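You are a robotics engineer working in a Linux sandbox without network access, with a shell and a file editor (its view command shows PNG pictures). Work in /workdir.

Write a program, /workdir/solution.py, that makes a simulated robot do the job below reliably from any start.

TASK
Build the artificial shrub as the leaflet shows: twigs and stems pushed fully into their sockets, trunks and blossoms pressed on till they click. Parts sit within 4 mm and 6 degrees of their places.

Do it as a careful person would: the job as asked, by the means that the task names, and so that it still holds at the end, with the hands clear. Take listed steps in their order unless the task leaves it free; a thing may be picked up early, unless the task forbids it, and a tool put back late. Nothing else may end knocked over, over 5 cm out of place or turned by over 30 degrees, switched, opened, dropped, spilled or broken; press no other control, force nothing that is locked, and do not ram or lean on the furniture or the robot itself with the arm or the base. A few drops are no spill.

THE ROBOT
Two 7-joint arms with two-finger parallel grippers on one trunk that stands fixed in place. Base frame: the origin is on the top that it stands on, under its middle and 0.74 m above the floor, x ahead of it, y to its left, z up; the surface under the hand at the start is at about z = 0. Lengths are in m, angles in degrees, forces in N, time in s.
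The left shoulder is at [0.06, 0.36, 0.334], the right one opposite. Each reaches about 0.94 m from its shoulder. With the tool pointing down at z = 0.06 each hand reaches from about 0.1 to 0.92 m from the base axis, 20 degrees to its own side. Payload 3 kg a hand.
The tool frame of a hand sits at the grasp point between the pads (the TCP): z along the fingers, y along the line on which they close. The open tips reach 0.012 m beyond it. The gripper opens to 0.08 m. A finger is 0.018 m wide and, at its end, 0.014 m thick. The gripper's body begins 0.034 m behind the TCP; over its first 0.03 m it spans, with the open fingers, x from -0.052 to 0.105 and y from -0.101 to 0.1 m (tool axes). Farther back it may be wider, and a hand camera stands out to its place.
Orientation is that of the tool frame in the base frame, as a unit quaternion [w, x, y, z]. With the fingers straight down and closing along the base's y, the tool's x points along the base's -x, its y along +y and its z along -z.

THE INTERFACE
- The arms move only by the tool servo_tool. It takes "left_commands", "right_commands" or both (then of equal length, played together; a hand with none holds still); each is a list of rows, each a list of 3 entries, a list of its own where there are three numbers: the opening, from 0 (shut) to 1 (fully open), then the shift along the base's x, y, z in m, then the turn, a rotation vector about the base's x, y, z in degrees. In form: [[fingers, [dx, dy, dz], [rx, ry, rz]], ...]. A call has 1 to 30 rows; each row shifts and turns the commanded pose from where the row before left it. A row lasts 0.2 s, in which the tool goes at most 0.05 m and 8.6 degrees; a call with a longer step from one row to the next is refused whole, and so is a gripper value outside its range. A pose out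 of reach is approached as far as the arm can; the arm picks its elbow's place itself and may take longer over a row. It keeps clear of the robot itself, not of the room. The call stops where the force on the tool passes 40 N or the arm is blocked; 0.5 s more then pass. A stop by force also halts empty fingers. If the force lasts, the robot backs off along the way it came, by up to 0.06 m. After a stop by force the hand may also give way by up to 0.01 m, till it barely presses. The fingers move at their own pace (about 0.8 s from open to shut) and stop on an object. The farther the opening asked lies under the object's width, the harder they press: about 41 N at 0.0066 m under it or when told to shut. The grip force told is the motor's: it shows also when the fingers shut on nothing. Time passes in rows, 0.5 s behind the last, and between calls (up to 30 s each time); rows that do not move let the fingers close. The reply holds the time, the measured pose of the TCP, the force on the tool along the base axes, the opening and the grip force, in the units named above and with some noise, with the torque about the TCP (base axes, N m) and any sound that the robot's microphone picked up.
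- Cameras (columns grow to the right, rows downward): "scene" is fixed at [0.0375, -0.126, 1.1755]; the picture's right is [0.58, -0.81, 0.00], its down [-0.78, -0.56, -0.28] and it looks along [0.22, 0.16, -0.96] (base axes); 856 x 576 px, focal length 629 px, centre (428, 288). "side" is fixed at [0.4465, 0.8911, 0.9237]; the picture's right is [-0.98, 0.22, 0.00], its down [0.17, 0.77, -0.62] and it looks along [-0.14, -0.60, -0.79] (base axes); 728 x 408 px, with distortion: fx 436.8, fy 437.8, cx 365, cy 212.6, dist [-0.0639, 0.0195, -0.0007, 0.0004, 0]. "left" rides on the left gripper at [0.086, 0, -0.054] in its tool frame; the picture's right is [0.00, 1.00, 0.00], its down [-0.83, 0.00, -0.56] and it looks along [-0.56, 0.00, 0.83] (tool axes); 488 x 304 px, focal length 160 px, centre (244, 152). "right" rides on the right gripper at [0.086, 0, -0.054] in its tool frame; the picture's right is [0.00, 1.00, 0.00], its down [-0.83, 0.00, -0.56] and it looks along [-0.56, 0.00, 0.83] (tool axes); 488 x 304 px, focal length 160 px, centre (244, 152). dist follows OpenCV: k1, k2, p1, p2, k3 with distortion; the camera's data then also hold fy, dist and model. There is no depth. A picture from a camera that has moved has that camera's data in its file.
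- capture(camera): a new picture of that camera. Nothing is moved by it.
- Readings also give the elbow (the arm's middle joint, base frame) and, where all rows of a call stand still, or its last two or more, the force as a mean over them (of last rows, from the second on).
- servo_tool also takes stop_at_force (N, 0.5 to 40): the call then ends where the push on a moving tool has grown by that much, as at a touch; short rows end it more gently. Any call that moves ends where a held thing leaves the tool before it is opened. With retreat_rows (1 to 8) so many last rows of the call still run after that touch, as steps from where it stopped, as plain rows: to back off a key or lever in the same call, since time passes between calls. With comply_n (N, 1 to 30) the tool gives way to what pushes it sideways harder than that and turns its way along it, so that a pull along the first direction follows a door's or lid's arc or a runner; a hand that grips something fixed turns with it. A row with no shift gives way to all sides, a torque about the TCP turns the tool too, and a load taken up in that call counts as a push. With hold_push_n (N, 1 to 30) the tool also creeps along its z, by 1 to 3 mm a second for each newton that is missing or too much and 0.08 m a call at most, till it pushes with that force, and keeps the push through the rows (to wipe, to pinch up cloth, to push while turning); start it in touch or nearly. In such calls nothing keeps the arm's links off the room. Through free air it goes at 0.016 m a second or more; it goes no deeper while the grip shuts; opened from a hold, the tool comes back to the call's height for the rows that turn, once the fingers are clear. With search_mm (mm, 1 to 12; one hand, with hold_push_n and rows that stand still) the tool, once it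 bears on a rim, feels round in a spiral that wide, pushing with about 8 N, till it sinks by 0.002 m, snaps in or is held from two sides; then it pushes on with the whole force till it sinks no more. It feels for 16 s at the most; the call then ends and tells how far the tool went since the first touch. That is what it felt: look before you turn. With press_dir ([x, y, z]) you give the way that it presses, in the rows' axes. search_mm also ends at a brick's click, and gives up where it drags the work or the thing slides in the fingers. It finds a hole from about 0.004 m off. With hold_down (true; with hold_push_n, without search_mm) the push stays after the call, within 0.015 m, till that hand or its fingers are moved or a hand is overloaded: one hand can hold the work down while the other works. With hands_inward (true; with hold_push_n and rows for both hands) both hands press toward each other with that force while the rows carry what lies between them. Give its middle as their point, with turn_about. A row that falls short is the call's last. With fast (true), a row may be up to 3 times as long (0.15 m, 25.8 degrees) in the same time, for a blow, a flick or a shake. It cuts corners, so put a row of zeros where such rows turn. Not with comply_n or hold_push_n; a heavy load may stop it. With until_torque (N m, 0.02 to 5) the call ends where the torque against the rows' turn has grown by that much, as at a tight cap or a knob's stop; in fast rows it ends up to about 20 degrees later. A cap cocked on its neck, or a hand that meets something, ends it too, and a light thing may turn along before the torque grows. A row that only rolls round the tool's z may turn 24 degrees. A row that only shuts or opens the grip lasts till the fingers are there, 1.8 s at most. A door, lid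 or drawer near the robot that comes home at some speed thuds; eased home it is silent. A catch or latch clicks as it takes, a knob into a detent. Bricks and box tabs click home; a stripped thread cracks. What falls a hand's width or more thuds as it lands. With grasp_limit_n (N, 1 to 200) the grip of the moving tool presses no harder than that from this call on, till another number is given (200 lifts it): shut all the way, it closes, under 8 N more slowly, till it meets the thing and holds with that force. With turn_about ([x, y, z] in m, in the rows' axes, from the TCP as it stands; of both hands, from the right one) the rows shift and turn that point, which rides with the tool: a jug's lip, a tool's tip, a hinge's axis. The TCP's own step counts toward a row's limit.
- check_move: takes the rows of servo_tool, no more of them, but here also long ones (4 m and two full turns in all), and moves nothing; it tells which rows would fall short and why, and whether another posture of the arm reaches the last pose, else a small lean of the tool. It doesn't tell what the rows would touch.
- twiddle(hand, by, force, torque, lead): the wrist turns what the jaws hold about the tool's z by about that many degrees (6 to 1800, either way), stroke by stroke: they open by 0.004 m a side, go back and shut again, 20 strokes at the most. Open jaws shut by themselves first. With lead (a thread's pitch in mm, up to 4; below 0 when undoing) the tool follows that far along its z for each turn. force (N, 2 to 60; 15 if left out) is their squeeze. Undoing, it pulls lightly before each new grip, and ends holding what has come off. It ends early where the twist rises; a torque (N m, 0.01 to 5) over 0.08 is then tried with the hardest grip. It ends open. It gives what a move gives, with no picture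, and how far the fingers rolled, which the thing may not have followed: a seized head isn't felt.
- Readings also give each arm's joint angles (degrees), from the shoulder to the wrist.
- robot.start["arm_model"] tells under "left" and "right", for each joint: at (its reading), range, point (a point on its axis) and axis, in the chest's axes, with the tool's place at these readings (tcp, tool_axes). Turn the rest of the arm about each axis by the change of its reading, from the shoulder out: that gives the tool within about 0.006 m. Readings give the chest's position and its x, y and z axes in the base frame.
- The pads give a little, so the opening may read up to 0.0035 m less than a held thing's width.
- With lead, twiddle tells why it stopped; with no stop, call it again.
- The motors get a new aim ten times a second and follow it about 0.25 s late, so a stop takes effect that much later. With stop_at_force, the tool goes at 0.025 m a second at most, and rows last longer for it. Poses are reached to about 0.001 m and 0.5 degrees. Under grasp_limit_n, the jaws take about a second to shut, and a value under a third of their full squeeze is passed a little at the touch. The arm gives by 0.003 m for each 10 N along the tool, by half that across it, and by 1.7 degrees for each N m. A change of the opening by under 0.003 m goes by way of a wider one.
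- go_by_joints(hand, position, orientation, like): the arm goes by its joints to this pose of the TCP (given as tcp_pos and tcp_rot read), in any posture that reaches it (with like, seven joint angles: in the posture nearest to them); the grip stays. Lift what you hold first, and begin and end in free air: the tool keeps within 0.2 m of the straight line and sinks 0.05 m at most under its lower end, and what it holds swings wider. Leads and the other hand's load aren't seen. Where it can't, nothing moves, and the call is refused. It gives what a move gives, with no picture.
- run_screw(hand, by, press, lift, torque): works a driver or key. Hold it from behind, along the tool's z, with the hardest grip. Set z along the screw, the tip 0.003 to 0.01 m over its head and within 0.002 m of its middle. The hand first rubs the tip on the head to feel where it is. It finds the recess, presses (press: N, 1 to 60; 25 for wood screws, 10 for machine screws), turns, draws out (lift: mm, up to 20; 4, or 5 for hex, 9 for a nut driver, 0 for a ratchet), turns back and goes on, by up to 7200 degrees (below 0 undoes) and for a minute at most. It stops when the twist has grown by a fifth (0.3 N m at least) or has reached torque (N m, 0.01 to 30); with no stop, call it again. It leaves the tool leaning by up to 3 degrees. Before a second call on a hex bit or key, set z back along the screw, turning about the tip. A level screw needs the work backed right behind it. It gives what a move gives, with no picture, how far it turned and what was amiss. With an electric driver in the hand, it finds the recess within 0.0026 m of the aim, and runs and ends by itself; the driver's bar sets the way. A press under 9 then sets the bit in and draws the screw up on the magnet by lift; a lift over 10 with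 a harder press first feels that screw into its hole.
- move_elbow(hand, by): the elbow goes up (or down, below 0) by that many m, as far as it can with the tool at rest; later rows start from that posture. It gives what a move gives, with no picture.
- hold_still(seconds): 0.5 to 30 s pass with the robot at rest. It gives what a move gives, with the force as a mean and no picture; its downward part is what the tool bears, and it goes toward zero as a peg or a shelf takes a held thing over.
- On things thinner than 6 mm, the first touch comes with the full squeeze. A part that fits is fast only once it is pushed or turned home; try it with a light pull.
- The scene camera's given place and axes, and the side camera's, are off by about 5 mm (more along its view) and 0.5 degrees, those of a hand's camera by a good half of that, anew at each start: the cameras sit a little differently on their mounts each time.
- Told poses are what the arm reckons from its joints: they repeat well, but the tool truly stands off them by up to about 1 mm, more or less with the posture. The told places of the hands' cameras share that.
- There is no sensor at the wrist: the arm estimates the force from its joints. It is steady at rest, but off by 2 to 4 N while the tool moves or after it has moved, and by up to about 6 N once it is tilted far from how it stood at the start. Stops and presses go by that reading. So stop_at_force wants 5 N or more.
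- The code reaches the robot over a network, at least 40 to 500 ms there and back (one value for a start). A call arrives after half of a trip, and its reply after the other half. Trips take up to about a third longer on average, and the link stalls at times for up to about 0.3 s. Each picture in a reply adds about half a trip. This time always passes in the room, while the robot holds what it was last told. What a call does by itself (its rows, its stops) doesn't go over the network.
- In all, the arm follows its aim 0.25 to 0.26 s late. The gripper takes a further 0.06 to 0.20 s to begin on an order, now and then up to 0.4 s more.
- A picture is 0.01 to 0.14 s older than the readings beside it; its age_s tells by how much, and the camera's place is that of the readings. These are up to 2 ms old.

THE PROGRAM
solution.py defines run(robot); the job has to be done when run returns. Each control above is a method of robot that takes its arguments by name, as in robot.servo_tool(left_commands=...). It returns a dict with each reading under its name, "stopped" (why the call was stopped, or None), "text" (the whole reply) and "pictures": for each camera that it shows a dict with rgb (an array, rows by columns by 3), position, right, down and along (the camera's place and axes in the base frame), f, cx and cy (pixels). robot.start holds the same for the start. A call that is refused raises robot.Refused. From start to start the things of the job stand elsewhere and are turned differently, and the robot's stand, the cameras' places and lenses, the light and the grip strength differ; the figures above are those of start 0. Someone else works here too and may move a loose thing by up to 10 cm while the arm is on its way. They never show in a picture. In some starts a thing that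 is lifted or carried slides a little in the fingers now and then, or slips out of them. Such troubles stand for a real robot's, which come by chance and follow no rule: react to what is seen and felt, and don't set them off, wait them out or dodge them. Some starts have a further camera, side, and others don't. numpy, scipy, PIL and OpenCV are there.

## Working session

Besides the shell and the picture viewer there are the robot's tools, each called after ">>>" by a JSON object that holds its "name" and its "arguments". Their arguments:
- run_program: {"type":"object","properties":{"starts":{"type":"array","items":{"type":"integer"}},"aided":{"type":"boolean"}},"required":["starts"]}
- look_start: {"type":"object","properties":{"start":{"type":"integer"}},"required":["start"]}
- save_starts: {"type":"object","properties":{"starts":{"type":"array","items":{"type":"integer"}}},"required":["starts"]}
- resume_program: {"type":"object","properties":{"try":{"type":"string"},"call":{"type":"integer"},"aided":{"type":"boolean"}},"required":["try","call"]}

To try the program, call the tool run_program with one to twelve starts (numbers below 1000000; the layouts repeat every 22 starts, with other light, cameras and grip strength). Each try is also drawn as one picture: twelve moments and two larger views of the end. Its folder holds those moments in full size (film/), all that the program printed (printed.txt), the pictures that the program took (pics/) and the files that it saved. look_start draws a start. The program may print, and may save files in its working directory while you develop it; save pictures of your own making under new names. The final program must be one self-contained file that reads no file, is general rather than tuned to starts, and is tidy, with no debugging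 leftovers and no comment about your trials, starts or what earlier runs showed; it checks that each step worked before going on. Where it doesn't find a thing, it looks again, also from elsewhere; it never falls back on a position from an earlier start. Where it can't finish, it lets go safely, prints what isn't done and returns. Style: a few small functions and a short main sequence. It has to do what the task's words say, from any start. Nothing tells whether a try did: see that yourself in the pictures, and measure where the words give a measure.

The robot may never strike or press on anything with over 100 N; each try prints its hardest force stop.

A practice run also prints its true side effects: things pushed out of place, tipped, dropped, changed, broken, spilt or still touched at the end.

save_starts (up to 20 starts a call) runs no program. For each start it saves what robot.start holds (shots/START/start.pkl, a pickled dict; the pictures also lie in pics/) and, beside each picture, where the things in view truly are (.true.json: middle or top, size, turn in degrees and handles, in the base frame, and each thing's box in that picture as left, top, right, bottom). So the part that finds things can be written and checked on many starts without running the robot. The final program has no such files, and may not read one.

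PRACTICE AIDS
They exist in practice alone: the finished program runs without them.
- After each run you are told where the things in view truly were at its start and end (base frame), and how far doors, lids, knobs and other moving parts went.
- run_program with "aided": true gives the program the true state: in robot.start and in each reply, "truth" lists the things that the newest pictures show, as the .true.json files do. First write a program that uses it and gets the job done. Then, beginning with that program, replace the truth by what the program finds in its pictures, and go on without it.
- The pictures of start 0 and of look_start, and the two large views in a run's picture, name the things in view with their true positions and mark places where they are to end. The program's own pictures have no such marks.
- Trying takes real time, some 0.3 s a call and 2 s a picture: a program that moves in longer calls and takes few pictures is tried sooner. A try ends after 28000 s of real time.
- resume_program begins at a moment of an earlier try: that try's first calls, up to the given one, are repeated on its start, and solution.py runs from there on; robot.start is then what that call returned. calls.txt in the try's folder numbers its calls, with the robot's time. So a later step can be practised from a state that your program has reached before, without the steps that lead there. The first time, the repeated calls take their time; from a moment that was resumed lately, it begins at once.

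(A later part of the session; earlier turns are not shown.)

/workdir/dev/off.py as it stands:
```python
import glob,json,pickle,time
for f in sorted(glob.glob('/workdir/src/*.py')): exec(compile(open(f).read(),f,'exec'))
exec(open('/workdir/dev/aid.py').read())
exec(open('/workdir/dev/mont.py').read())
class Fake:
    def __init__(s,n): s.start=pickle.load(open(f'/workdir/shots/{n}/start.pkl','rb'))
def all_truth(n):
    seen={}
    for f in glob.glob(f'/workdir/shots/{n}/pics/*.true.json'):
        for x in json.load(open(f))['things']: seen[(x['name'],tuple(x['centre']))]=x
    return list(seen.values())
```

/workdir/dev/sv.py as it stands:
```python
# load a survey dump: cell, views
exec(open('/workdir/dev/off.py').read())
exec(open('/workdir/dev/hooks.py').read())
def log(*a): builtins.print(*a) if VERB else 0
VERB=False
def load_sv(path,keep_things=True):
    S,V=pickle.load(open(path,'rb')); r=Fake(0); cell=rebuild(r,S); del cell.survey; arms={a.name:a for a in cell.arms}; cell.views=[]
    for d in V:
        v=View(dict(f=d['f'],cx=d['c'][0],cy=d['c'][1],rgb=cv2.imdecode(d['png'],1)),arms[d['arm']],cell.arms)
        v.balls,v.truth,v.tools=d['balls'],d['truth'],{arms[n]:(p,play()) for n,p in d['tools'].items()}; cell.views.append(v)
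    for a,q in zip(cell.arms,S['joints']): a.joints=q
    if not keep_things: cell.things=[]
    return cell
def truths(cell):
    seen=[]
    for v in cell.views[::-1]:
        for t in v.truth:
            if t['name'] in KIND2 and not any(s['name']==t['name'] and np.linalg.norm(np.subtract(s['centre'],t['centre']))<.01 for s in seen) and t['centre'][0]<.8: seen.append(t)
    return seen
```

```bash
cd /workdir; cat dev/e40.py; cut -c1-260 runs/038_start49/log.txt | head -150; cat runs/038_start49/printed.txt | tail -20
```

```text
def build(cell):
    g=np.random.default_rng(1); data=[]; t0=time.time()
    for a in cell.arms: cell.park(a)
    for trial in range(240):
        arm=cell.arms[trial//120]; other=cell.other(arm)
        try:
            cell.park(other); obs=cell.obstacles(arm); own=trial%120<70; foot=(arm if own else other).shoulder*(1,1,0)
            w=g.choice((.03,.064)); arm.set_fingers(w); balls=hand_balls(w); plan=None
            for _ in range(400):
                d=turn(Z,g.uniform(-110,110))[:3,0]; z=g.choice((.022,.022,.05,.09,.13))
                R=turn(Z,g.uniform(0,360))@DOWN@turn(Y,g.choice((0,15,-15,30,-30,45,-45,60,-60)))
                for r in np.arange(.1,.24,.02):
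                    T=shift(*(foot+r*d+z*Z))@R; plan=arm.plan([T],balls,obs,.003)
                    if plan: break
                if plan and r>.1 and obs.gap(placed(np.array([shift(*-d*s)@T for s in (.03,.06)]),balls)).min()>.002: break
                plan=None
            if not plan: continue
            arm.travel(plan.posture,obs,300); q0=arm.joints; back=arm.pose
            rep=arm.servo(-d*.07,rows=7,**{}) ; txt=extra_text(rep)
            data.append(dict(arm=arm.name,own=own,q0=q0,q=arm.joints,qo=other.joints,pose=arm.pose,w=arm.width,txt=txt,short=arm.lag(),force=arm.force))
            log(trial,arm.name,own,(arm.lag()*1000).round(),txt[60:170]); pickle.dump(data,open('data.pkl','wb'))
            arm.aim=arm.pose; arm.move(back,.02)
        except Trouble as t: log('T',t,arm.joints,arm.force); arm.aim=arm.pose
def stand_clear(cell): pass
 715 #506       reply servo_tool left hand out of reach, approached as far as the arm can: row 3 (row 3: the arm would meet the robot's body; short by 0.01 m and 0.0 degrees)
 715 #506 0 left True [  8. -51.   0.] w 3 (row 3: the arm would meet the robot's body; short by 0.01 m and 0.0 degrees)
 723 #512       reply servo_tool left hand out of reach, approached as far as the arm can: row 4 (row 4: the arm would meet the robot's body; short by 0.01 m and 0.0 degrees)
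 723 #512 1 left True [-30.  26.   0.] w 4 (row 4: the arm would meet the robot's body; short by 0.01 m and 0.0 degrees)
 726 #514   route 160
 742 #523       reply servo_tool left hand out of reach, approached as far as the arm can: row 3 (row 3: the arm would meet the robot's body; short by 0.005 m and 0.0 degrees)
 742 #523 2 left True [ 10. -44.   0.] w 3 (row 3: the arm would meet the robot's body; short by 0.005 m and 0.0 degrees)
 755 #531       reply servo_tool left hand out of reach, approached as far as the arm can: row 2 (row 2: the arm would meet the robot's body; short by 0.01 m and 0.0 degrees)
 755 #531 3 left True [-54. -27.   0.] w 2 (row 2: the arm would meet the robot's body; short by 0.01 m and 0.0 degrees)
 768 #539       reply servo_tool left hand out of reach, approached as far as the arm can: row 3 (row 3: the arm would meet the robot's body; short by 0.007 m and 0.0 degrees)
 768 #539 4 left True [-32. -35.   0.] w 3 (row 3: the arm would meet the robot's body; short by 0.007 m and 0.0 degrees)
 780 #545       reply servo_tool left hand out of reach, approached as far as the arm can: row 2 (row 2: the arm would meet the robot's body; short by 0.009 m and 0.0 degrees)
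 780 #545 5 left True [-18. -57.  -0.] w 2 (row 2: the arm would meet the robot's body; short by 0.009 m and 0.0 degrees)
 790 #552       reply servo_tool left hand out of reach, approached as far as the arm can: row 3 (row 3: the arm would meet the robot's body; short by 0.008 m and 0.0 degrees)
 790 #552 6 left True [-41. -24.  -0.] w 3 (row 3: the arm would meet the robot's body; short by 0.008 m and 0.0 degrees)
 804 #560       reply servo_tool left hand out of reach, approached as far as the arm can: row 3 (row 3: the arm would meet the robot's body; short by 0.004 m and 0.0 degrees)
 804 #560 7 left True [-37. -24.   0.] w 3 (row 3: the arm would meet the robot's body; short by 0.004 m and 0.0 degrees)
 817 #567       reply servo_tool left hand out of reach, approached as far as the arm can: row 4 (row 4: the arm would meet the robot's body; short by 0.004 m and 0.0 degrees)
 817 #567 8 left True [-33.   6.   0.] w 4 (row 4: the arm would meet the robot's body; short by 0.004 m and 0.0 degrees)
 826 #573       reply servo_tool left hand out of reach, approached as far as the arm can: row 3 (row 3: the arm would meet the robot's body; short by 0.01 m and 0.0 degrees)
 826 #573 9 left True [-22. -45.   0.] w 3 (row 3: the arm would meet the robot's body; short by 0.01 m and 0.0 degrees)
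 835 #578       reply servo_tool left hand out of reach, approached as far as the arm can: row 4 (row 4: joint 4 at its end (1 is at the shoulder); short by 0.005 m and 0.0 degrees)
 835 #578 10 left True [-32. -14.   1.] w 4 (row 4: joint 4 at its end (1 is at the shoulder); short by 0.005 m and 0.0 degrees)
 838 #580 T there is no free way for the left arm [-122.7  -78.4   86.8  168.6   83.4  124.6 -181.1] [ 1.4  4.2 -0.8]
 855 #588       reply servo_tool left hand out of reach, approached as far as the arm can: row 5 (row 5: joint 4 at its end (1 is at the shoulder); short by 0.006 m and 0.0 degrees)
 855 #588 12 left True [-12. -23.   1.] w 5 (row 5: joint 4 at its end (1 is at the shoulder); short by 0.006 m and 0.0 degrees)
 856 #589     miss [ 1.  -0.5 -0.8] [-0.   0.   0.1]
 866 #595       reply servo_tool left hand out of reach, approached as far as the arm can: row 4 (row 4: the arm would meet the robot's body; short by 0.007 m and 0.0 degrees)
 866 #595 13 left True [-23. -29.  -0.] w 4 (row 4: the arm would meet the robot's body; short by 0.007 m and 0.0 degrees)
 870 #597 T there is no free way for the left arm [ 13.4  47.9 -63.1 163.3  73.4  80.8 -26.7] [ 0.8  2.9 -1.6]
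 871 #598   route 113
 878 #601 off left [ 85. -75. -46. 152.  67. 111.  30.] [ 72. -63. -42. 150.  73. 126.  25.]
 882 #603 refused [ 49.4  -2.9  39.5 163.8   4.1  80.4   5.5] [ 35.  10.  50. 167.   3.  66.   9.]
 882 #603 refused [ 49.4  -2.9  39.5 163.8   4.1  80.4   5.5] [ 40.   6.  46. 166.   3.  71.   8.]
 884 #604 refused [ 48.7   1.2  38.8 164.8   3.9  75.6   6.4] [ 35.  10.  50. 167.   3.  66.   9.]
 884 #604 refused [ 48.7   1.2  38.8 164.8   3.9  75.6   6.4] [ 40.   6.  46. 166.   3.  71.   8.]
 885 #605       reply servo_tool left hand out of reach, approached as far as the arm can: row 1 (row 1: the arm would meet the robot's body; short by 0.013 m and 2.0 degrees)
 885 #605     miss [ -5.2   2.7 -11.6] [ 0.8 -1.1 -1.4]
 885 #605 refused [ 48.5   2.5  38.6 164.9   3.8  74.5   6.7] [ 35.  10.  50. 167.   3.  66.   9.]
 886 #606       reply servo_tool left hand out of reach, approached as far as the arm can: row 1 (row 1: the arm would meet the robot's body; short by 0.031 m and 5.0 degrees)
 886 #606     miss [-15.7   5.5 -26. ] [ 2.1 -3.1 -3.4]
 886 #606 off left [ 35.  10.  50. 167.   3.  66.   9.] [ 48.   2.  39. 165.   4.  74.   7.]
 886 #606 refused [ 48.5   2.4  38.6 164.9   3.8  74.5   6.7] [ 35.  10.  50. 167.   3.  66.   9.]
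 886 #606 refused [ 48.5   2.4  38.6 164.9   3.8  74.5   6.7] [ 39.   7.  46. 166.   3.  69.   8.]
 886 #606 refused [ 48.5   2.4  38.6 164.9   3.8  74.5   6.7] [ 44.   5.  42. 165.   3.  72.   7.]
 888 #607       reply servo_tool left hand out of reach, approached as far as the arm can: row 1 (row 1: the arm would meet the robot's body; short by 0.011 m and 1.0 degrees)
 888 #607     miss [-3.7  2.7 -9.5] [ 0.5 -0.8 -1.1]
 888 #607 refused [ 48.5   2.4  38.6 164.9   3.8  74.5   6.7] [ 35.  10.  50. 167.   3.  66.   9.]
 888 #607 refused [ 48.5   2.4  38.6 164.9   3.8  74.5   6.7] [ 39.   7.  46. 166.   3.  69.   8.]
 889 #608       reply servo_tool left hand out of reach, approached as far as the arm can: row 1 (row 1: the arm would meet the robot's body; short by 0.021 m and 3.0 degrees)
 889 #608     miss [ -9.    4.7 -18.3] [ 1.2 -1.8 -2.2]
 889 #608 refused [ 48.5   2.4  38.6 164.9   3.8  74.5   6.7] [ 35.  10.  50. 167.   3.  66.   9.]
 890 #609       reply servo_tool left hand out of reach, approached as far as the arm can: row 1 (row 1: the arm would meet the robot's body; short by 0.031 m and 5.0 degrees)
 890 #609     miss [-15.7   5.5 -26. ] [ 2.1 -3.1 -3.4]
 890 #609 off left [ 35.  10.  50. 167.   3.  66.   9.] [ 48.   2.  39. 165.   4.  74.   7.]
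 890 #609 refused [ 48.5   2.4  38.6 164.9   3.8  74.5   6.7] [ 35.  10.  50. 167.   3.  66.   9.]
 890 #609 refused [ 48.5   2.4  38.6 164.9   3.8  74.5   6.7] [ 39.   7.  46. 166.   3.  69.   8.]
 890 #609 refused [ 48.5   2.4  38.6 164.9   3.8  74.5   6.7] [ 44.   5.  42. 165.   3.  72.   7.]
 891 #610       reply servo_tool left hand out of reach, approached as far as the arm can: row 1 (row 1: the arm would meet the robot's body; short by 0.011 m and 1.0 degrees)
 891 #610     miss [-3.7  2.7 -9.5] [ 0.5 -0.8 -1.1]
 891 #610 refused [ 48.5   2.4  38.6 164.9   3.8  74.5   6.7] [ 35.  10.  50. 167.   3.  66.   9.]
 891 #610 refused [ 48.5   2.4  38.6 164.9   3.8  74.5   6.7] [ 39.   7.  46. 166.   3.  69.   8.]
 893 #611       reply servo_tool left hand out of reach, approached as far as the arm can: row 1 (row 1: the arm would meet the robot's body; short by 0.021 m and 3.0 degrees)
 893 #611     miss [ -9.    4.7 -18.3] [ 1.2 -1.8 -2.2]
 893 #611 refused [ 48.5   2.4  38.6 164.9   3.8  74.5   6.7] [ 35.  10.  50. 167.   3.  66.   9.]
 894 #612       reply servo_tool left hand out of reach, approached as far as the arm can: row 1 (row 1: the arm would meet the robot's body; short by 0.031 m and 5.0 degrees)
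 894 #612     miss [-15.7   5.5 -26. ] [ 2.1 -3.1 -3.4]
 894 #612 off left [ 35.  10.  50. 167.   3.  66.   9.] [ 48.   2.  39. 165.   4.  74.   7.]
 894 #612 refused [ 48.5   2.4  38.6 164.9   3.8  74.5   6.7] [ 35.  10.  50. 167.   3.  66.   9.]
 894 #612 refused [ 48.5   2.4  38.6 164.9   3.8  74.5   6.7] [ 39.   7.  46. 166.   3.  69.   8.]
 894 #612 refused [ 48.5   2.4  38.6 164.9   3.8  74.5   6.7] [ 44.   5.  42. 165.   3.  72.   7.]
 895 #613       reply servo_tool left hand out of reach, approached as far as the arm can: row 1 (row 1: the arm would meet the robot's body; short by 0.011 m and 1.0 degrees)
 895 #613     miss [-3.7  2.7 -9.5] [ 0.5 -0.8 -1.1]
 895 #613 refused [ 48.5   2.4  38.6 164.9   3.8  74.5   6.7] [ 35.  10.  50. 167.   3.  66.   9.]
 895 #613 refused [ 48.5   2.4  38.6 164.9   3.8  74.5   6.7] [ 39.   7.  46. 166.   3.  69.   8.]
 896 #614       reply servo_tool left hand out of reach, approached as far as the arm can: row 1 (row 1: the arm would meet the robot's body; short by 0.021 m and 3.0 degrees)
 896 #614     miss [ -9.    4.7 -18.3] [ 1.2 -1.8 -2.2]
 896 #614 refused [ 48.5   2.4  38.6 164.9   3.8  74.5   6.7] [ 35.  10.  50. 167.   3.  66.   9.]
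 898 #615       reply servo_tool left hand out of reach, approached as far as the arm can: row 1 (row 1: the arm would meet the robot's body; short by 0.031 m and 5.0 degrees)
 898 #615     miss [-15.7   5.4 -26. ] [ 2.1 -3.1 -3.4]
 898 #615 off left [ 35.  10.  50. 167.   3.  66.   9.] [ 48.   2.  39. 165.   4.  74.   7.]
 898 #615 refused [ 48.5   2.4  38.6 164.9   3.8  74.5   6.7] [ 35.  10.  50. 167.   3.  66.   9.]
 898 #615 refused [ 48.5   2.4  38.6 164.9   3.8  74.5   6.7] [ 39.   7.  46. 166.   3.  69.   8.]
 898 #615 refused [ 48.5   2.4  38.6 164.9   3.8  74.5   6.7] [ 44.   5.  42. 165.   3.  72.   7.]
 899 #616       reply servo_tool left hand out of reach, approached as far as the arm can: row 1 (row 1: the arm would meet the robot's body; short by 0.011 m and 1.0 degrees)
 899 #616     miss [-3.7  2.7 -9.5] [ 0.5 -0.8 -1.1]
 899 #616 refused [ 48.5   2.4  38.6 164.9   3.8  74.5   6.7] [ 35.  10.  50. 167.   3.  66.   9.]
 899 #616 refused [ 48.5   2.4  38.6 164.9   3.8  74.5   6.7] [ 39.   7.  46. 166.   3.  69.   8.]
 900 #617       reply servo_tool left hand out of reach, approached as far as the arm can: row 1 (row 1: the arm would meet the robot's body; short by 0.021 m and 3.0 degrees)
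 900 #617     miss [ -9.    4.7 -18.3] [ 1.2 -1.8 -2.2]
 900 #617 refused [ 48.5   2.4  38.6 164.9   3.8  74.5   6.7] [ 35.  10.  50. 167.   3.  66.   9.]
 902 #618       reply servo_tool left hand out of reach, approached as far as the arm can: row 1 (row 1: the arm would meet the robot's body; short by 0.031 m and 5.0 degrees)
 902 #618     miss [-15.7   5.5 -26. ] [ 2.1 -3.1 -3.4]
 902 #618 off left [ 35.  10.  50. 167.   3.  66.   9.] [ 48.   2.  39. 165.   4.  74.   7.]
 902 #618 refused [ 48.5   2.4  38.6 164.9   3.8  74.5   6.7] [ 35.  10.  50. 167.   3.  66.   9.]
 902 #618 refused [ 48.5   2.4  38.6 164.9   3.8  74.5   6.7] [ 39.   7.  46. 166.   3.  69.   8.]
 902 #618 refused [ 48.5   2.4  38.6 164.9   3.8  74.5   6.7] [ 44.   5.  42. 165.   3.  72.   7.]
 903 #619       reply servo_tool left hand out of reach, approached as far as the arm can: row 1 (row 1: the arm would meet the robot's body; short by 0.011 m and 1.0 degrees)
 903 #619     miss [-3.7  2.6 -9.5] [ 0.5 -0.8 -1.1]
 903 #619 refused [ 48.5   2.4  38.6 164.9   3.8  74.5   6.7] [ 35.  10.  50. 167.   3.  66.   9.]
 903 #619 refused [ 48.5   2.4  38.6 164.9   3.8  74.5   6.7] [ 39.   7.  46. 166.   3.  69.   8.]
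 904 #620       reply servo_tool left hand out of reach, approached as far as the arm can: row 1 (row 1: the arm would meet the robot's body; short by 0.021 m and 3.0 degrees)
 904 #620     miss [ -9.    4.7 -18.3] [ 1.2 -1.8 -2.2]
 904 #620 refused [ 48.5   2.4  38.6 164.9   3.8  74.5   6.7] [ 35.  10.  50. 167.   3.  66.   9.]
 905 #621       reply servo_tool left hand out of reach, approached as far as the arm can: row 1 (row 1: the arm would meet the robot's body; short by 0.031 m and 5.0 degrees)
 905 #621     miss [-15.7   5.5 -26. ] [ 2.1 -3.1 -3.4]
 905 #621 off left [ 35.  10.  50. 167.   3.  66.   9.] [ 48.   2.  39. 165.   4.  74.   7.]
 905 #621 refused [ 48.5   2.4  38.6 164.9   3.8  74.5   6.7] [ 35.  10.  50. 167.   3.  66.   9.]
 905 #621 refused [ 48.5   2.4  38.6 164.9   3.8  74.5   6.7] [ 39.   7.  46. 166.   3.  69.   8.]
 905 #621 refused [ 48.5   2.4  38.6 164.9   3.8  74.5   6.7] [ 44.   5.  42. 165.   3.  72.   7.]
 907 #622       reply servo_tool left hand out of reach, approached as far as the arm can: row 1 (row 1: the arm would meet the robot's body; short by 0.011 m and 1.0 degrees)
 907 #622     miss [-3.7  2.7 -9.5] [ 0.5 -0.8 -1.1]
 907 #622 refused [ 48.5   2.4  38.6 164.9   3.8  74.5   6.7] [ 35.  10.  50. 167.   3.  66.   9.]
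 907 #622 refused [ 48.5   2.4  38.6 164.9   3.8  74.5   6.7] [ 39.   7.  46. 166.   3.  69.   8.]
 908 #623       reply servo_tool left hand out of reach, approached as far as the arm can: row 1 (row 1: the arm would meet the robot's body; short by 0.021 m and 3.0 degrees)
 908 #623     miss [ -9.    4.7 -18.3] [ 1.2 -1.8 -2.2]
 908 #623 refused [ 48.5   2.4  38.6 164.9   3.8  74.5   6.7] [ 35.  10.  50. 167.   3.  66.   9.]
 909 #624       reply servo_tool left hand out of reach, approached as far as the arm can: row 1 (row 1: the arm would meet the robot's body; short by 0.031 m and 5.0 degrees)
 909 #624     miss [-15.7   5.5 -26. ] [ 2.1 -3.1 -3.4]
 909 #624 off left [ 35.  10.  50. 167.   3.  66.   9.] [ 48.   2.  39. 165.   4.  74.   7.]
 909 #624 T the left arm did not get to its place [ 48.5   2.4  38.6 164.9   3.8  74.5   6.7] [-1.4  1.  -1.3]
 910 #625   route 173
 926 #634       reply servo_tool left hand out of reach, approached as far as the arm can: row 2 (row 2: the arm would meet the robot's body; short by 0.007 m and 0.0 degrees)
 926 #634 16 left True [-32. -48.   0.] w 2 (row 2: the arm would meet the robot's body; short by 0.007 m and 0.0 degrees)
 928 #636 T there is no free way for the left arm [ 55.1  58.  -59.  164.5  61.   67.2 -57.4] [ 0.2  1.5 -3.4]
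 930 #637 T there is no free way for the left arm [ 55.   58.  -59.  164.5  61.   67.2 -57.4] [ 0.5  1.9 -3.5]
 934 #638 T there is no free way for the left arm [ 55.   58.  -59.  164.5  61.   67.2 -57.4] [ 0.2  1.5 -3.7]
 940 #642       reply servo_tool left hand out of reach, approached as far as the arm can: row 3 (row 3: joint 4 at its end (1 is at the shoulder); short by 0.007 m and 0.0 degrees)
 940 #642 20 left True [-18. -43.   0.] w 3 (row 3: joint 4 at its end (1 is at the shoulder); short by 0.007 m and 0.0 degrees)
 949 #646 refused [  68.5  -68.4 -106.9  154.2  -28.3   95.9  -97.9] [  80.  -74. -104.  166.  -40.   96. -104.]
 949 #646 refused [  68.5  -68.4 -106.9  154.2  -28.3   95.9  -97.9] [  76.  -72. -105.  162.  -36.   96. -102.]
 950 #647 refused [  72.6  -68.9 -105.7  158.3  -31.6   95.3 -100.7] [  80.  -74. -104.  166.  -40.   96. -104.]
 950 #647 refused [  72.6  -68.9 -105.7  158.3  -31.6   95.3 -100.7] [  76.  -72. -105.  162.  -36.   96. -102.]
 952 #648       reply servo_tool left hand out of reach, approached as far as the arm can: row 2 (row 2: the arm would meet the robot's body; short by 0.01 m and 3.0 degrees)
 952 #648     miss [-7.3 -6.3 -0.6] [0.7 1.2 3.4]
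 952 #648 refused [  75.3  -69.6 -104.9  161.   -34.    95.1 -102.2] [  80.  -74. -104.  166.  -40.   96. -104.]
 953 #649       reply servo_tool left hand out of reach, approached as far as the arm can: row 1 (row 1: the arm would meet the robot's body; short by 0.013 m and 5.0 degrees)
 953 #649     miss [-32.2 -22.7  -1.7] [ 3.4  5.2 13.4]
 953 #649 off left [  80.  -74. -104.  166.  -40.   96. -104.] [  75.  -70. -105.  161.  -34.   95. -102.]
 953 #649 refused [  75.2  -69.6 -104.9  161.   -34.    95.1 -102.2] [  83.  -71.  -98.  165.  -40.   95. -112.]
 953 #649 refused [  75.2  -69.6 -104.9  161.   -34.    95.1 -102.2] [  79.  -70. -102.  163.  -37.   95. -107.]
 954 #650       reply servo_tool left hand out of reach, approached as far as the arm can: row 1 (row 1: the arm would meet the robot's body; short by 0.004 m and 3.0 degrees)
 954 #650     miss [ -7.1 -10.9   1.4] [3.2 5.4 9. ]
 954 #650 off left [  79.  -70. -102.  163.  -37.   95. -107.] [  76.  -70. -105.  161.  -34.   95. -103.]
 958 #654       reply servo_tool left hand out of reach, approached as far as the arm can: row 1 (row 1: the arm would meet the robot's body; short by 0.007 m and 0.0 degrees)
 958 #654 21 left True [-45.  51.  -0.] w 1 (row 1: the arm would meet the robot's body; short by 0.007 m and 0.0 degrees)
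 960 #656   route 169
 963 #658       reply go_by_joints stops so far: 1, the hardest at 44 N | stopped (left hand): the force on the tool passed its limit at 44 N (the readings are from after the stop) (hand on the robot's body); the commanded pose is now 
 963 #658 T the left arm was stopped [  81.9  -80.8 -104.3  165.5  -40.1   93.9 -105.6] [ 4.6 -5.2 -4.6]
 964 #659 T there is no free way for the left arm [  82.   -80.8 -104.3  165.5  -40.1   93.9 -105.7] [ 2.2 -5.1 -3.5]
Not put on: blossom.
```

```bash
cd /workdir; cat dev/ck.py dev/sim.py
```

```text
exec(open('/workdir/dev/sv.py').read())
def load_ck(run,n):
    S=pickle.load(open('/workdir/runs/%s/ck%02d.pkl'%(run,n),'rb')); cell=rebuild(Fake(0),S)
    for a,q in zip(cell.arms,S['joints']): a.joints=q; a.aim=a.pose=a.body(q)[0][0]
    return cell
def topview(cell,out,extra=()):
    im=np.full((800,1500,3),255,np.uint8); px=lambda p:(int(750-p[1]*1000),int(720-p[0]*1000))
    for t in cell.things:
        for p in t.cloud()[::2]: cv2.circle(im,px(p),1,(int(p[2]*900),0,0) if t.kind not in PARTS else (0,int(min(255,p[2]*900)),120),-1)
    for b in [b for a in cell.arms for b in a.body(a.joints)[1][0][:6]]+list(POLE[-11:])+list(extra): cv2.circle(im,px(b),int(b[3]*1000),(150,150,150),1)
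    cv2.imwrite(out,im)
def desc(pk):
    if not pk: return None
    g=pk.grasp.pose; T=pk.thing.at()@g
    return '%s %s h%.0f tilt%.0f z%s cost %.1f q%s'%(pk.thing.kind,pk.arm.name,g[2,3]*1000,angle(g[:3,2],-Z),T[:3,2].round(2),pk.cost,pk.posture.round())
# kinematic stand-in: python3 dev/sim.py [-v] [-r seed] layouts...
exec(open('/workdir/dev/off.py').read())
import sys,traceback
L=load('/workdir/dev/layouts.pkl'); LOG=[]; VERB='-v' in sys.argv
def log(*a):
    LOG.append(a)
    if VERB and not str(a[0]).startswith(('    push','  measured','  in hand','  seated','  shrub','  ended','  width')): print('%4.0f'%(time.time()-T0),*a,flush=True)
def check(*a,**k): pass
checkpoint=check
def settle(*a,**k): return 1
fit=settle
class Sim:
    Refused=KeyError
    def __init__(s,n): s.start=Fake(n).start; s.hops=0; s.worst=1; s.path=0
    def reply(s,arm,q,text=''):
        T=arm.body(q)[0][0]; n=arm.name; w=arm.opening*.08 if arm.opening else arm.grasp_width
        return {n+'_tcp_pos':T[:3,3],n+'_tcp_rot':np.roll(Rotation.from_matrix(T[:3,:3]).as_quat(),1),n+'_joint angles':q,n+'_grip_width':w,n+'_contact_force':0*Z,'stopped':None,'text':text}
    def go_by_joints(s,hand,position,orientation,like):
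        arm=s.cell.arms[hand=='right']; s.hops+=1; s.path+=joint_distance(arm.joints,np.array(like)); return s.reply(arm,np.array(like))
    def servo_tool(s,**k):
        arm=s.cell.arms['right_commands' in k]; q=arm.joints.copy()
        for _ in range(25):
            T=arm.body(np.vstack([q,q+np.eye(7)*.1]))[0]; f=lambda a,b:np.r_[(b-a)[:3,3],np.radians(rotation_between(a,b))*.3]
            e=f(T[0],arm.aim)
            if np.abs(e).max()<1e-5: break
            J=np.array([f(T[0],t) for t in T[1:]]).T/.1; d=J.T@np.linalg.solve(J@J.T+1e-8*np.eye(6),e); q=np.clip(q+d*min(1,8/np.abs(d).max()),arm.low-[0,0,0,0,0,35,0],arm.high)
        return s.reply(arm,q)
def press_home(arm,seat):
    arm.servo(-seat.at()[:3,2]*(inverse(seat.at())@arm.load.at())[2,3]); return True
_pick=pick_up
def pick_up(cell,pick): pick.arm.grasp_width=pick.grasp.width; _pick(cell,pick)
Cell.snap=lambda s,a:None
Cell.survey=lambda s:None
LYING=[]
def rests(kind):
    from scipy.spatial import ConvexHull
    h=ConvexHull(CORNERS[kind]); c=CLOUDS[kind].mean(0); out=[]
    for tri,eq in zip(h.points[h.simplices],h.equations):
        p=c-eq[:3]*(c@eq[:3]+eq[3]); w=np.linalg.lstsq(np.vstack([tri.T,np.ones(3)]),np.r_[p,1],rcond=None)[0]
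        if w.min()>-.02 and eq[2]>-.95:
            T=np.eye(4); T[:3,:3]=Rotation.align_vectors([-Z],[eq[:3]])[0].as_matrix(); m=carry(T,CORNERS[kind]); out.append(shift(*-carry(T,c)[:2],-m[:,2].min())@T)
    if kind=='blossom': out+=[shift(z=.028)@DOWN]*len(out)
    return out
def topple(cell,g):
    for kind in LYING:
        t=cell.loose(kind)[g.integers(len(cell.loose(kind)))]; tree=cKDTree(np.vstack([o.cloud() for o in cell.things if o is not t])[:,:2]); R=rests(kind); c=t.local[:2,3]
        for i in range(500):
            p=c+g.normal(0,.03+i/2000,2); t.local=shift(*p)@turn(Z,g.uniform(0,360))@R[g.integers(len(R))]
            if tree.query(t.cloud()[:,:2])[0].min()>.01 and .08<p[0]<.6 and min(np.linalg.norm(p-c) for c in((.04,.36),(.04,-.36),(-.03,0)))>.16: break
def world(n,seed=None):
    r=Sim(n); cell=r.cell=Cell(r); cell.things=[Thing(k,p.copy()) for k,p in L[n]]
    for a in cell.arms: a.joints=PARK.copy(); a.aim=a.pose=a.body(PARK)[0][0]
    cell.things=[t for i,t in enumerate(cell.things) if sum(o.kind==t.kind for o in cell.things[:i])<STOCK[t.kind]]
    p=cell.all('planter')[0]; p.local=shift(*p.local[:2,3])@turn(Z,-90)
    if seed:
        g=np.random.default_rng(seed*100+n)
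        for t in cell.loose(*PARTS):
            if abs(t.local[2,3])>.004 or t.local[2,2]<.99: continue
            tree=cKDTree(np.vstack([o.cloud() for o in cell.things if o is not t])[:,:2]); old=t.local
            for _ in range(50):
                t.local=shift(*g.uniform(-.07,.07,2))@old@turn(Z,g.uniform(0,360)); p=t.local[:2,3]
                if tree.query(t.cloud()[:,:2])[0].min()>.025 and .04<p[0]<.6 and min(np.linalg.norm(p-c) for c in((.04,.36),(.04,-.36),(-.03,0)))>.13: break
            else: t.local=old
    topple(cell,np.random.default_rng((seed or 0)*100+n))
    return cell
def job(n,seed=None):
    global SETBACKS
    SETBACKS=5; cell=world(n,seed); t0=time.time(); LOG.clear(); build(cell)
    try:
        for a in cell.arms: cell.park(a)
    except Trouble as t: print('PARK',t)
    out=[('%s%s%s%s'%(a[1][:2],a[3][0].upper(),a[4][5:],'f'*(int(a[5][2:])<HANDLES['top'][a[1]][0][0]*1000-10)) if a[0]=='PICK' else '>aside' if a[0]=='ASIDE' else '(r%d)'%a[1]) for a in LOG if a[0] in('PICK','ASIDE','  route')]
    print(n,'FAIL' if still_to_do(cell) else 'ok','%.0fs hops %d path %.0f'%(time.time()-t0,cell.robot.hops,cell.robot.path),*out,flush=True)
if __name__=='__main__':
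    args=[a for a in sys.argv[1:] if a!='-v']; seed=None
    if args[0]=='-r': seed=int(args[1]); args=args[2:]
    if args[0]=='-l': LYING[:]=args[1].split(','); args=args[2:]
    for n in args: job(int(n),seed)
```

```bash
cd /workdir; grep -n "stop\| T " runs/038_start49/log.txt | cut -c1-330 | head -60; cat dev/sv.py dev/off.py
```

```text
24: 838 #580 T there is no free way for the left arm [-122.7  -78.4   86.8  168.6   83.4  124.6 -181.1] [ 1.4  4.2 -0.8]
30: 870 #597 T there is no free way for the left arm [ 13.4  47.9 -63.1 163.3  73.4  80.8 -26.7] [ 0.8  2.9 -1.6]
121: 909 #624 T the left arm did not get to its place [ 48.5   2.4  38.6 164.9   3.8  74.5   6.7] [-1.4  1.  -1.3]
125: 928 #636 T there is no free way for the left arm [ 55.1  58.  -59.  164.5  61.   67.2 -57.4] [ 0.2  1.5 -3.4]
126: 930 #637 T there is no free way for the left arm [ 55.   58.  -59.  164.5  61.   67.2 -57.4] [ 0.5  1.9 -3.5]
127: 934 #638 T there is no free way for the left arm [ 55.   58.  -59.  164.5  61.   67.2 -57.4] [ 0.2  1.5 -3.7]
148: 963 #658       reply go_by_joints stops so far: 1, the hardest at 44 N | stopped (left hand): the force on the tool passed its limit at 44 N (the readings are from after the stop) (hand on the robot's body); the commanded pose is now 
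149: 963 #658 T the left arm was stopped [  81.9  -80.8 -104.3  165.5  -40.1   93.9 -105.6] [ 4.6 -5.2 -4.6]
150: 964 #659 T there is no free way for the left arm [  82.   -80.8 -104.3  165.5  -40.1   93.9 -105.7] [ 2.2 -5.1 -3.5]
152: 979 #665 T the left arm was stopped [-116.1  -83.5  107.   174.1   75.6   81.1  -87.9] [ 1.3  0.2 -1.8]
153: 985 #669       reply servo_tool left hand out of reach, approached as far as the arm can: row 5 (row 5: joint 4 at its end (1 is at the shoulder); short by 0.011 m and 0.0 degrees) | stops so far: 2, the hardest at 44 N
154: 985 #669 25 left True [ -5. -30.   0.] w 5 (row 5: joint 4 at its end (1 is at the shoulder); short by 0.011 m and 0.0 degrees) | stops so far: 2, th
156:1001 #678       reply servo_tool left hand out of reach, approached as far as the arm can: row 7 (row 7: joint 2, 4 at its end (1 is at the shoulder); short by 0.012 m and 0.0 degrees) | stops so far: 2, the hardest at 44 N
157:1001 #678 26 left True [-3. 12. -0.] w 7 (row 7: joint 2, 4 at its end (1 is at the shoulder); short by 0.012 m and 0.0 degrees) | stops so far: 2,
158:1002 #679       reply servo_tool left hand out of reach, approached as far as the arm can: row 2 (row 2: the arm would meet the robot's body; short by 0.013 m and 0.0 degrees) | stops so far: 2, the hardest at 44 N
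160:1012 #686       reply go_by_joints stops so far: 3, the hardest at 52 N | stopped (left hand): the force on the tool passed its limit at 52 N (the readings are from after the stop); the commanded pose is now the measured one
161:1012 #686 T the left arm was stopped [  23.9  -23.3   -9.   164.3   52.1   78.8 -151.1] [-3.3  3.9 16. ]
165:1021 #693       reply servo_tool left hand out of reach, approached as far as the arm can: row 1 (row 1: the arm would meet the robot's body; short by 0.008 m and 2.0 degrees) | stops so far: 3, the hardest at 52 N
170:1025 #696       reply servo_tool left hand out of reach, approached as far as the arm can: row 1 (row 1: the arm would meet the robot's body; short by 0.006 m and 1.0 degrees) | stops so far: 3, the hardest at 52 N
175:1028 #699       reply servo_tool left hand out of reach, approached as far as the arm can: row 1 (row 1: the arm would meet the robot's body; short by 0.005 m and 2.0 degrees) | stops so far: 3, the hardest at 52 N
180:1031 #702       reply servo_tool left hand out of reach, approached as far as the arm can: row 1 (row 1: the arm would meet the robot's body; short by 0.005 m and 1.0 degrees) | stops so far: 3, the hardest at 52 N
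189:1035 #705       reply servo_tool left hand out of reach, approached as far as the arm can: row 1 (row 1: the arm would meet the robot's body; short by 0.003 m and 3.0 degrees) | stops so far: 3, the hardest at 52 N
192:1036 #706       reply servo_tool left hand out of reach, approached as far as the arm can: row 1 (row 1: the arm would meet the robot's body; short by 0.004 m and 5.0 degrees) | stops so far: 3, the hardest at 52 N
196:1037 #707       reply servo_tool left hand out of reach, approached as far as the arm can: row 1 (row 1: the arm would meet the robot's body; short by 0.01 m and 4.0 degrees) | stops so far: 3, the hardest at 52 N
204:1040 #709       reply servo_tool left hand out of reach, approached as far as the arm can: row 1 (row 1: the arm would meet the robot's body; short by 0.003 m and 3.0 degrees) | stops so far: 3, the hardest at 52 N
213:1045 #713       reply servo_tool left hand out of reach, approached as far as the arm can: row 1 (row 1: the arm would meet the robot's body; short by 0.004 m and 4.0 degrees) | stops so far: 3, the hardest at 52 N
220:1047 #715       reply servo_tool left hand out of reach, approached as far as the arm can: row 1 (row 1: the arm would meet the robot's body; short by 0.004 m and 4.0 degrees) | stops so far: 3, the hardest at 52 N
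223:1047 #715 T the left arm did not get to its place [  11.6  -43.9   74.2  171.8   48.5   86.2 -194.9] [-0.8 -0.5 -1.3]
232:1068 #727 T the left arm did not get to its place [-149.1  -89.3   88.8  171.    66.7  110.2  -48.9] [ 1.2  3.3 -1.2]
233:1076 #732       reply servo_tool left hand out of reach, approached as far as the arm can: row 3 (row 3: joint 4 at its end (1 is at the shoulder); short by 0.005 m and 0.0 degrees) | stops so far: 3, the hardest at 52 N
234:1076 #732 30 left True [-42. -16.   0.] w 3 (row 3: joint 4 at its end (1 is at the shoulder); short by 0.005 m and 0.0 degrees) | stops so far: 3, th
235:1084 #738       reply servo_tool left hand out of reach, approached as far as the arm can: row 3 (row 3: joint 4 at its end (1 is at the shoulder); short by 0.006 m and 0.0 degrees) | stops so far: 3, the hardest at 52 N
236:1084 #738 31 left True [-15. -43.   1.] w 3 (row 3: joint 4 at its end (1 is at the shoulder); short by 0.006 m and 0.0 degrees) | stops so far: 3, th
237:1086 #740 T there is no free way for the left arm [-143.9  -49.4  115.1  170.4   87.3   49.2  110.4] [ 0.2  1.8 -0.6]
238:1103 #749       reply servo_tool left hand out of reach, approached as far as the arm can: row 3 (row 3: the arm would meet the robot's body; short by 0.009 m and 0.0 degrees) | stops so far: 3, the hardest at 52 N
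239:1103 #749 33 left True [-48.  -5.   0.] w 3 (row 3: the arm would meet the robot's body; short by 0.009 m and 0.0 degrees) | stops so far: 3, the hard
240:1118 #758       reply servo_tool left hand out of reach, approached as far as the arm can: row 3 (row 3: the arm would meet the robot's body; short by 0.008 m and 0.0 degrees) | stops so far: 3, the hardest at 52 N
241:1118 #758 34 left True [-31. -36.   1.] w 3 (row 3: the arm would meet the robot's body; short by 0.008 m and 0.0 degrees) | stops so far: 3, the hard
242:1132 #765       reply servo_tool left hand out of reach, approached as far as the arm can: row 2 (row 2: the arm would meet the robot's body; short by 0.006 m and 0.0 degrees) | stops so far: 3, the hardest at 52 N
243:1132 #765 35 left True [ -9. -55.   0.] w 2 (row 2: the arm would meet the robot's body; short by 0.006 m and 0.0 degrees) | stops so far: 3, the hard
244:1135 #767 T there is no free way for the left arm [  16.9  -61.   -97.2  159.7  -49.1  108.5 -143. ] [ 1.6  2.6 -1.9]
250:1149 #774       reply servo_tool left hand out of reach, approached as far as the arm can: row 1 (row 1: the arm would meet the robot's body; short by 0.004 m and 2.0 degrees) | stops so far: 3, the hardest at 52 N
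256:1150 #775       reply servo_tool left hand out of reach, approached as far as the arm can: row 1 (row 1: the arm would meet the robot's body; short by 0.004 m and 2.0 degrees) | stops so far: 3, the hardest at 52 N
261:1152 #776       reply servo_tool left hand out of reach, approached as far as the arm can: row 1 (row 1: the arm would meet the robot's body; short by 0.008 m and 4.0 degrees) | stops so far: 3, the hardest at 52 N
267:1153 #777       reply servo_tool left hand out of reach, approached as far as the arm can: row 1 (row 1: the arm would meet the robot's body; short by 0.004 m and 2.0 degrees) | stops so far: 3, the hardest at 52 N
272:1155 #778       reply servo_tool left hand out of reach, approached as far as the arm can: row 1 (row 1: the arm would meet the robot's body; short by 0.008 m and 4.0 degrees) | stops so far: 3, the hardest at 52 N
278:1156 #779       reply servo_tool left hand out of reach, approached as far as the arm can: row 1 (row 1: the arm would meet the robot's body; short by 0.004 m and 2.0 degrees) | stops so far: 3, the hardest at 52 N
283:1158 #780       reply servo_tool left hand out of reach, approached as far as the arm can: row 1 (row 1: the arm would meet the robot's body; short by 0.008 m and 4.0 degrees) | stops so far: 3, the hardest at 52 N
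289:1159 #781       reply servo_tool left hand out of reach, approached as far as the arm can: row 1 (row 1: the arm would meet the robot's body; short by 0.004 m and 2.0 degrees) | stops so far: 3, the hardest at 52 N
294:1160 #782       reply servo_tool left hand out of reach, approached as far as the arm can: row 1 (row 1: the arm would meet the robot's body; short by 0.008 m and 4.0 degrees) | stops so far: 3, the hardest at 52 N
300:1162 #783       reply servo_tool left hand out of reach, approached as far as the arm can: row 1 (row 1: the arm would meet the robot's body; short by 0.004 m and 2.0 degrees) | stops so far: 3, the hardest at 52 N
305:1164 #784       reply servo_tool left hand out of reach, approached as far as the arm can: row 1 (row 1: the arm would meet the robot's body; short by 0.008 m and 4.0 degrees) | stops so far: 3, the hardest at 52 N
311:1165 #785       reply servo_tool left hand out of reach, approached as far as the arm can: row 1 (row 1: the arm would meet the robot's body; short by 0.004 m and 2.0 degrees) | stops so far: 3, the hardest at 52 N
316:1166 #786       reply servo_tool left hand out of reach, approached as far as the arm can: row 1 (row 1: the arm would meet the robot's body; short by 0.008 m and 4.0 degrees) | stops so far: 3, the hardest at 52 N
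322:1168 #787       reply servo_tool left hand out of reach, approached as far as the arm can: row 1 (row 1: the arm would meet the robot's body; short by 0.004 m and 2.0 degrees) | stops so far: 3, the hardest at 52 N
327:1170 #788       reply servo_tool left hand out of reach, approached as far as the arm can: row 1 (row 1: the arm would meet the robot's body; short by 0.008 m and 4.0 degrees) | stops so far: 3, the hardest at 52 N
330:1170 #788 T the left arm did not get to its place [ 45.4  60.2 -82.4 161.7  56.4 117.2 -34.9] [ 0.9  4.  -4. ]
331:1181 #794       reply servo_tool left hand out of reach, approached as far as the arm can: row 2 (row 2: the arm would meet the robot's body; short by 0.007 m and 0.0 degrees) | stops so far: 3, the hardest at 52 N
332:1181 #794 38 left True [  5. -57.   0.] w 2 (row 2: the arm would meet the robot's body; short by 0.007 m and 0.0 degrees) | stops so far: 3, the hard
333:1194 #801       reply servo_tool left hand out of reach, approached as far as the arm can: row 2 (row 2: the arm would meet the robot's body; short by 0.009 m and 0.0 degrees) | stops so far: 3, the hardest at 52 N
# load a survey dump: cell, views
exec(open('/workdir/dev/off.py').read())
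exec(open('/workdir/dev/hooks.py').read())
def log(*a): builtins.print(*a) if VERB else 0
VERB=False
def load_sv(path,keep_things=True):
    S,V=pickle.load(open(path,'rb')); r=Fake(0); cell=rebuild(r,S); del cell.survey; arms={a.name:a for a in cell.arms}; cell.views=[]
    for d in V:
        v=View(dict(f=d['f'],cx=d['c'][0],cy=d['c'][1],rgb=cv2.imdecode(d['png'],1)),arms[d['arm']],cell.arms)
        v.balls,v.truth,v.tools=d['balls'],d['truth'],{arms[n]:(p,play()) for n,p in d['tools'].items()}; cell.views.append(v)
    for a,q in zip(cell.arms,S['joints']): a.joints=q
    if not keep_things: cell.things=[]
    return cell
def truths(cell):
    seen=[]
    for v in cell.views[::-1]:
        for t in v.truth:
            if t['name'] in KIND2 and not any(s['name']==t['name'] and np.linalg.norm(np.subtract(s['centre'],t['centre']))<.01 for s in seen) and t['centre'][0]<.8: seen.append(t)
    return seen
import glob,json,pickle,time
for f in sorted(glob.glob('/workdir/src/*.py')): exec(compile(open(f).read(),f,'exec'))
exec(open('/workdir/dev/aid.py').read())
exec(open('/workdir/dev/mont.py').read())
class Fake:
    def __init__(s,n): s.start=pickle.load(open(f'/workdir/shots/{n}/start.pkl','rb'))
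def all_truth(n):
    seen={}
    for f in glob.glob(f'/workdir/shots/{n}/pics/*.true.json'):
        for x in json.load(open(f))['things']: seen[(x['name'],tuple(x['centre']))]=x
    return list(seen.values())
```

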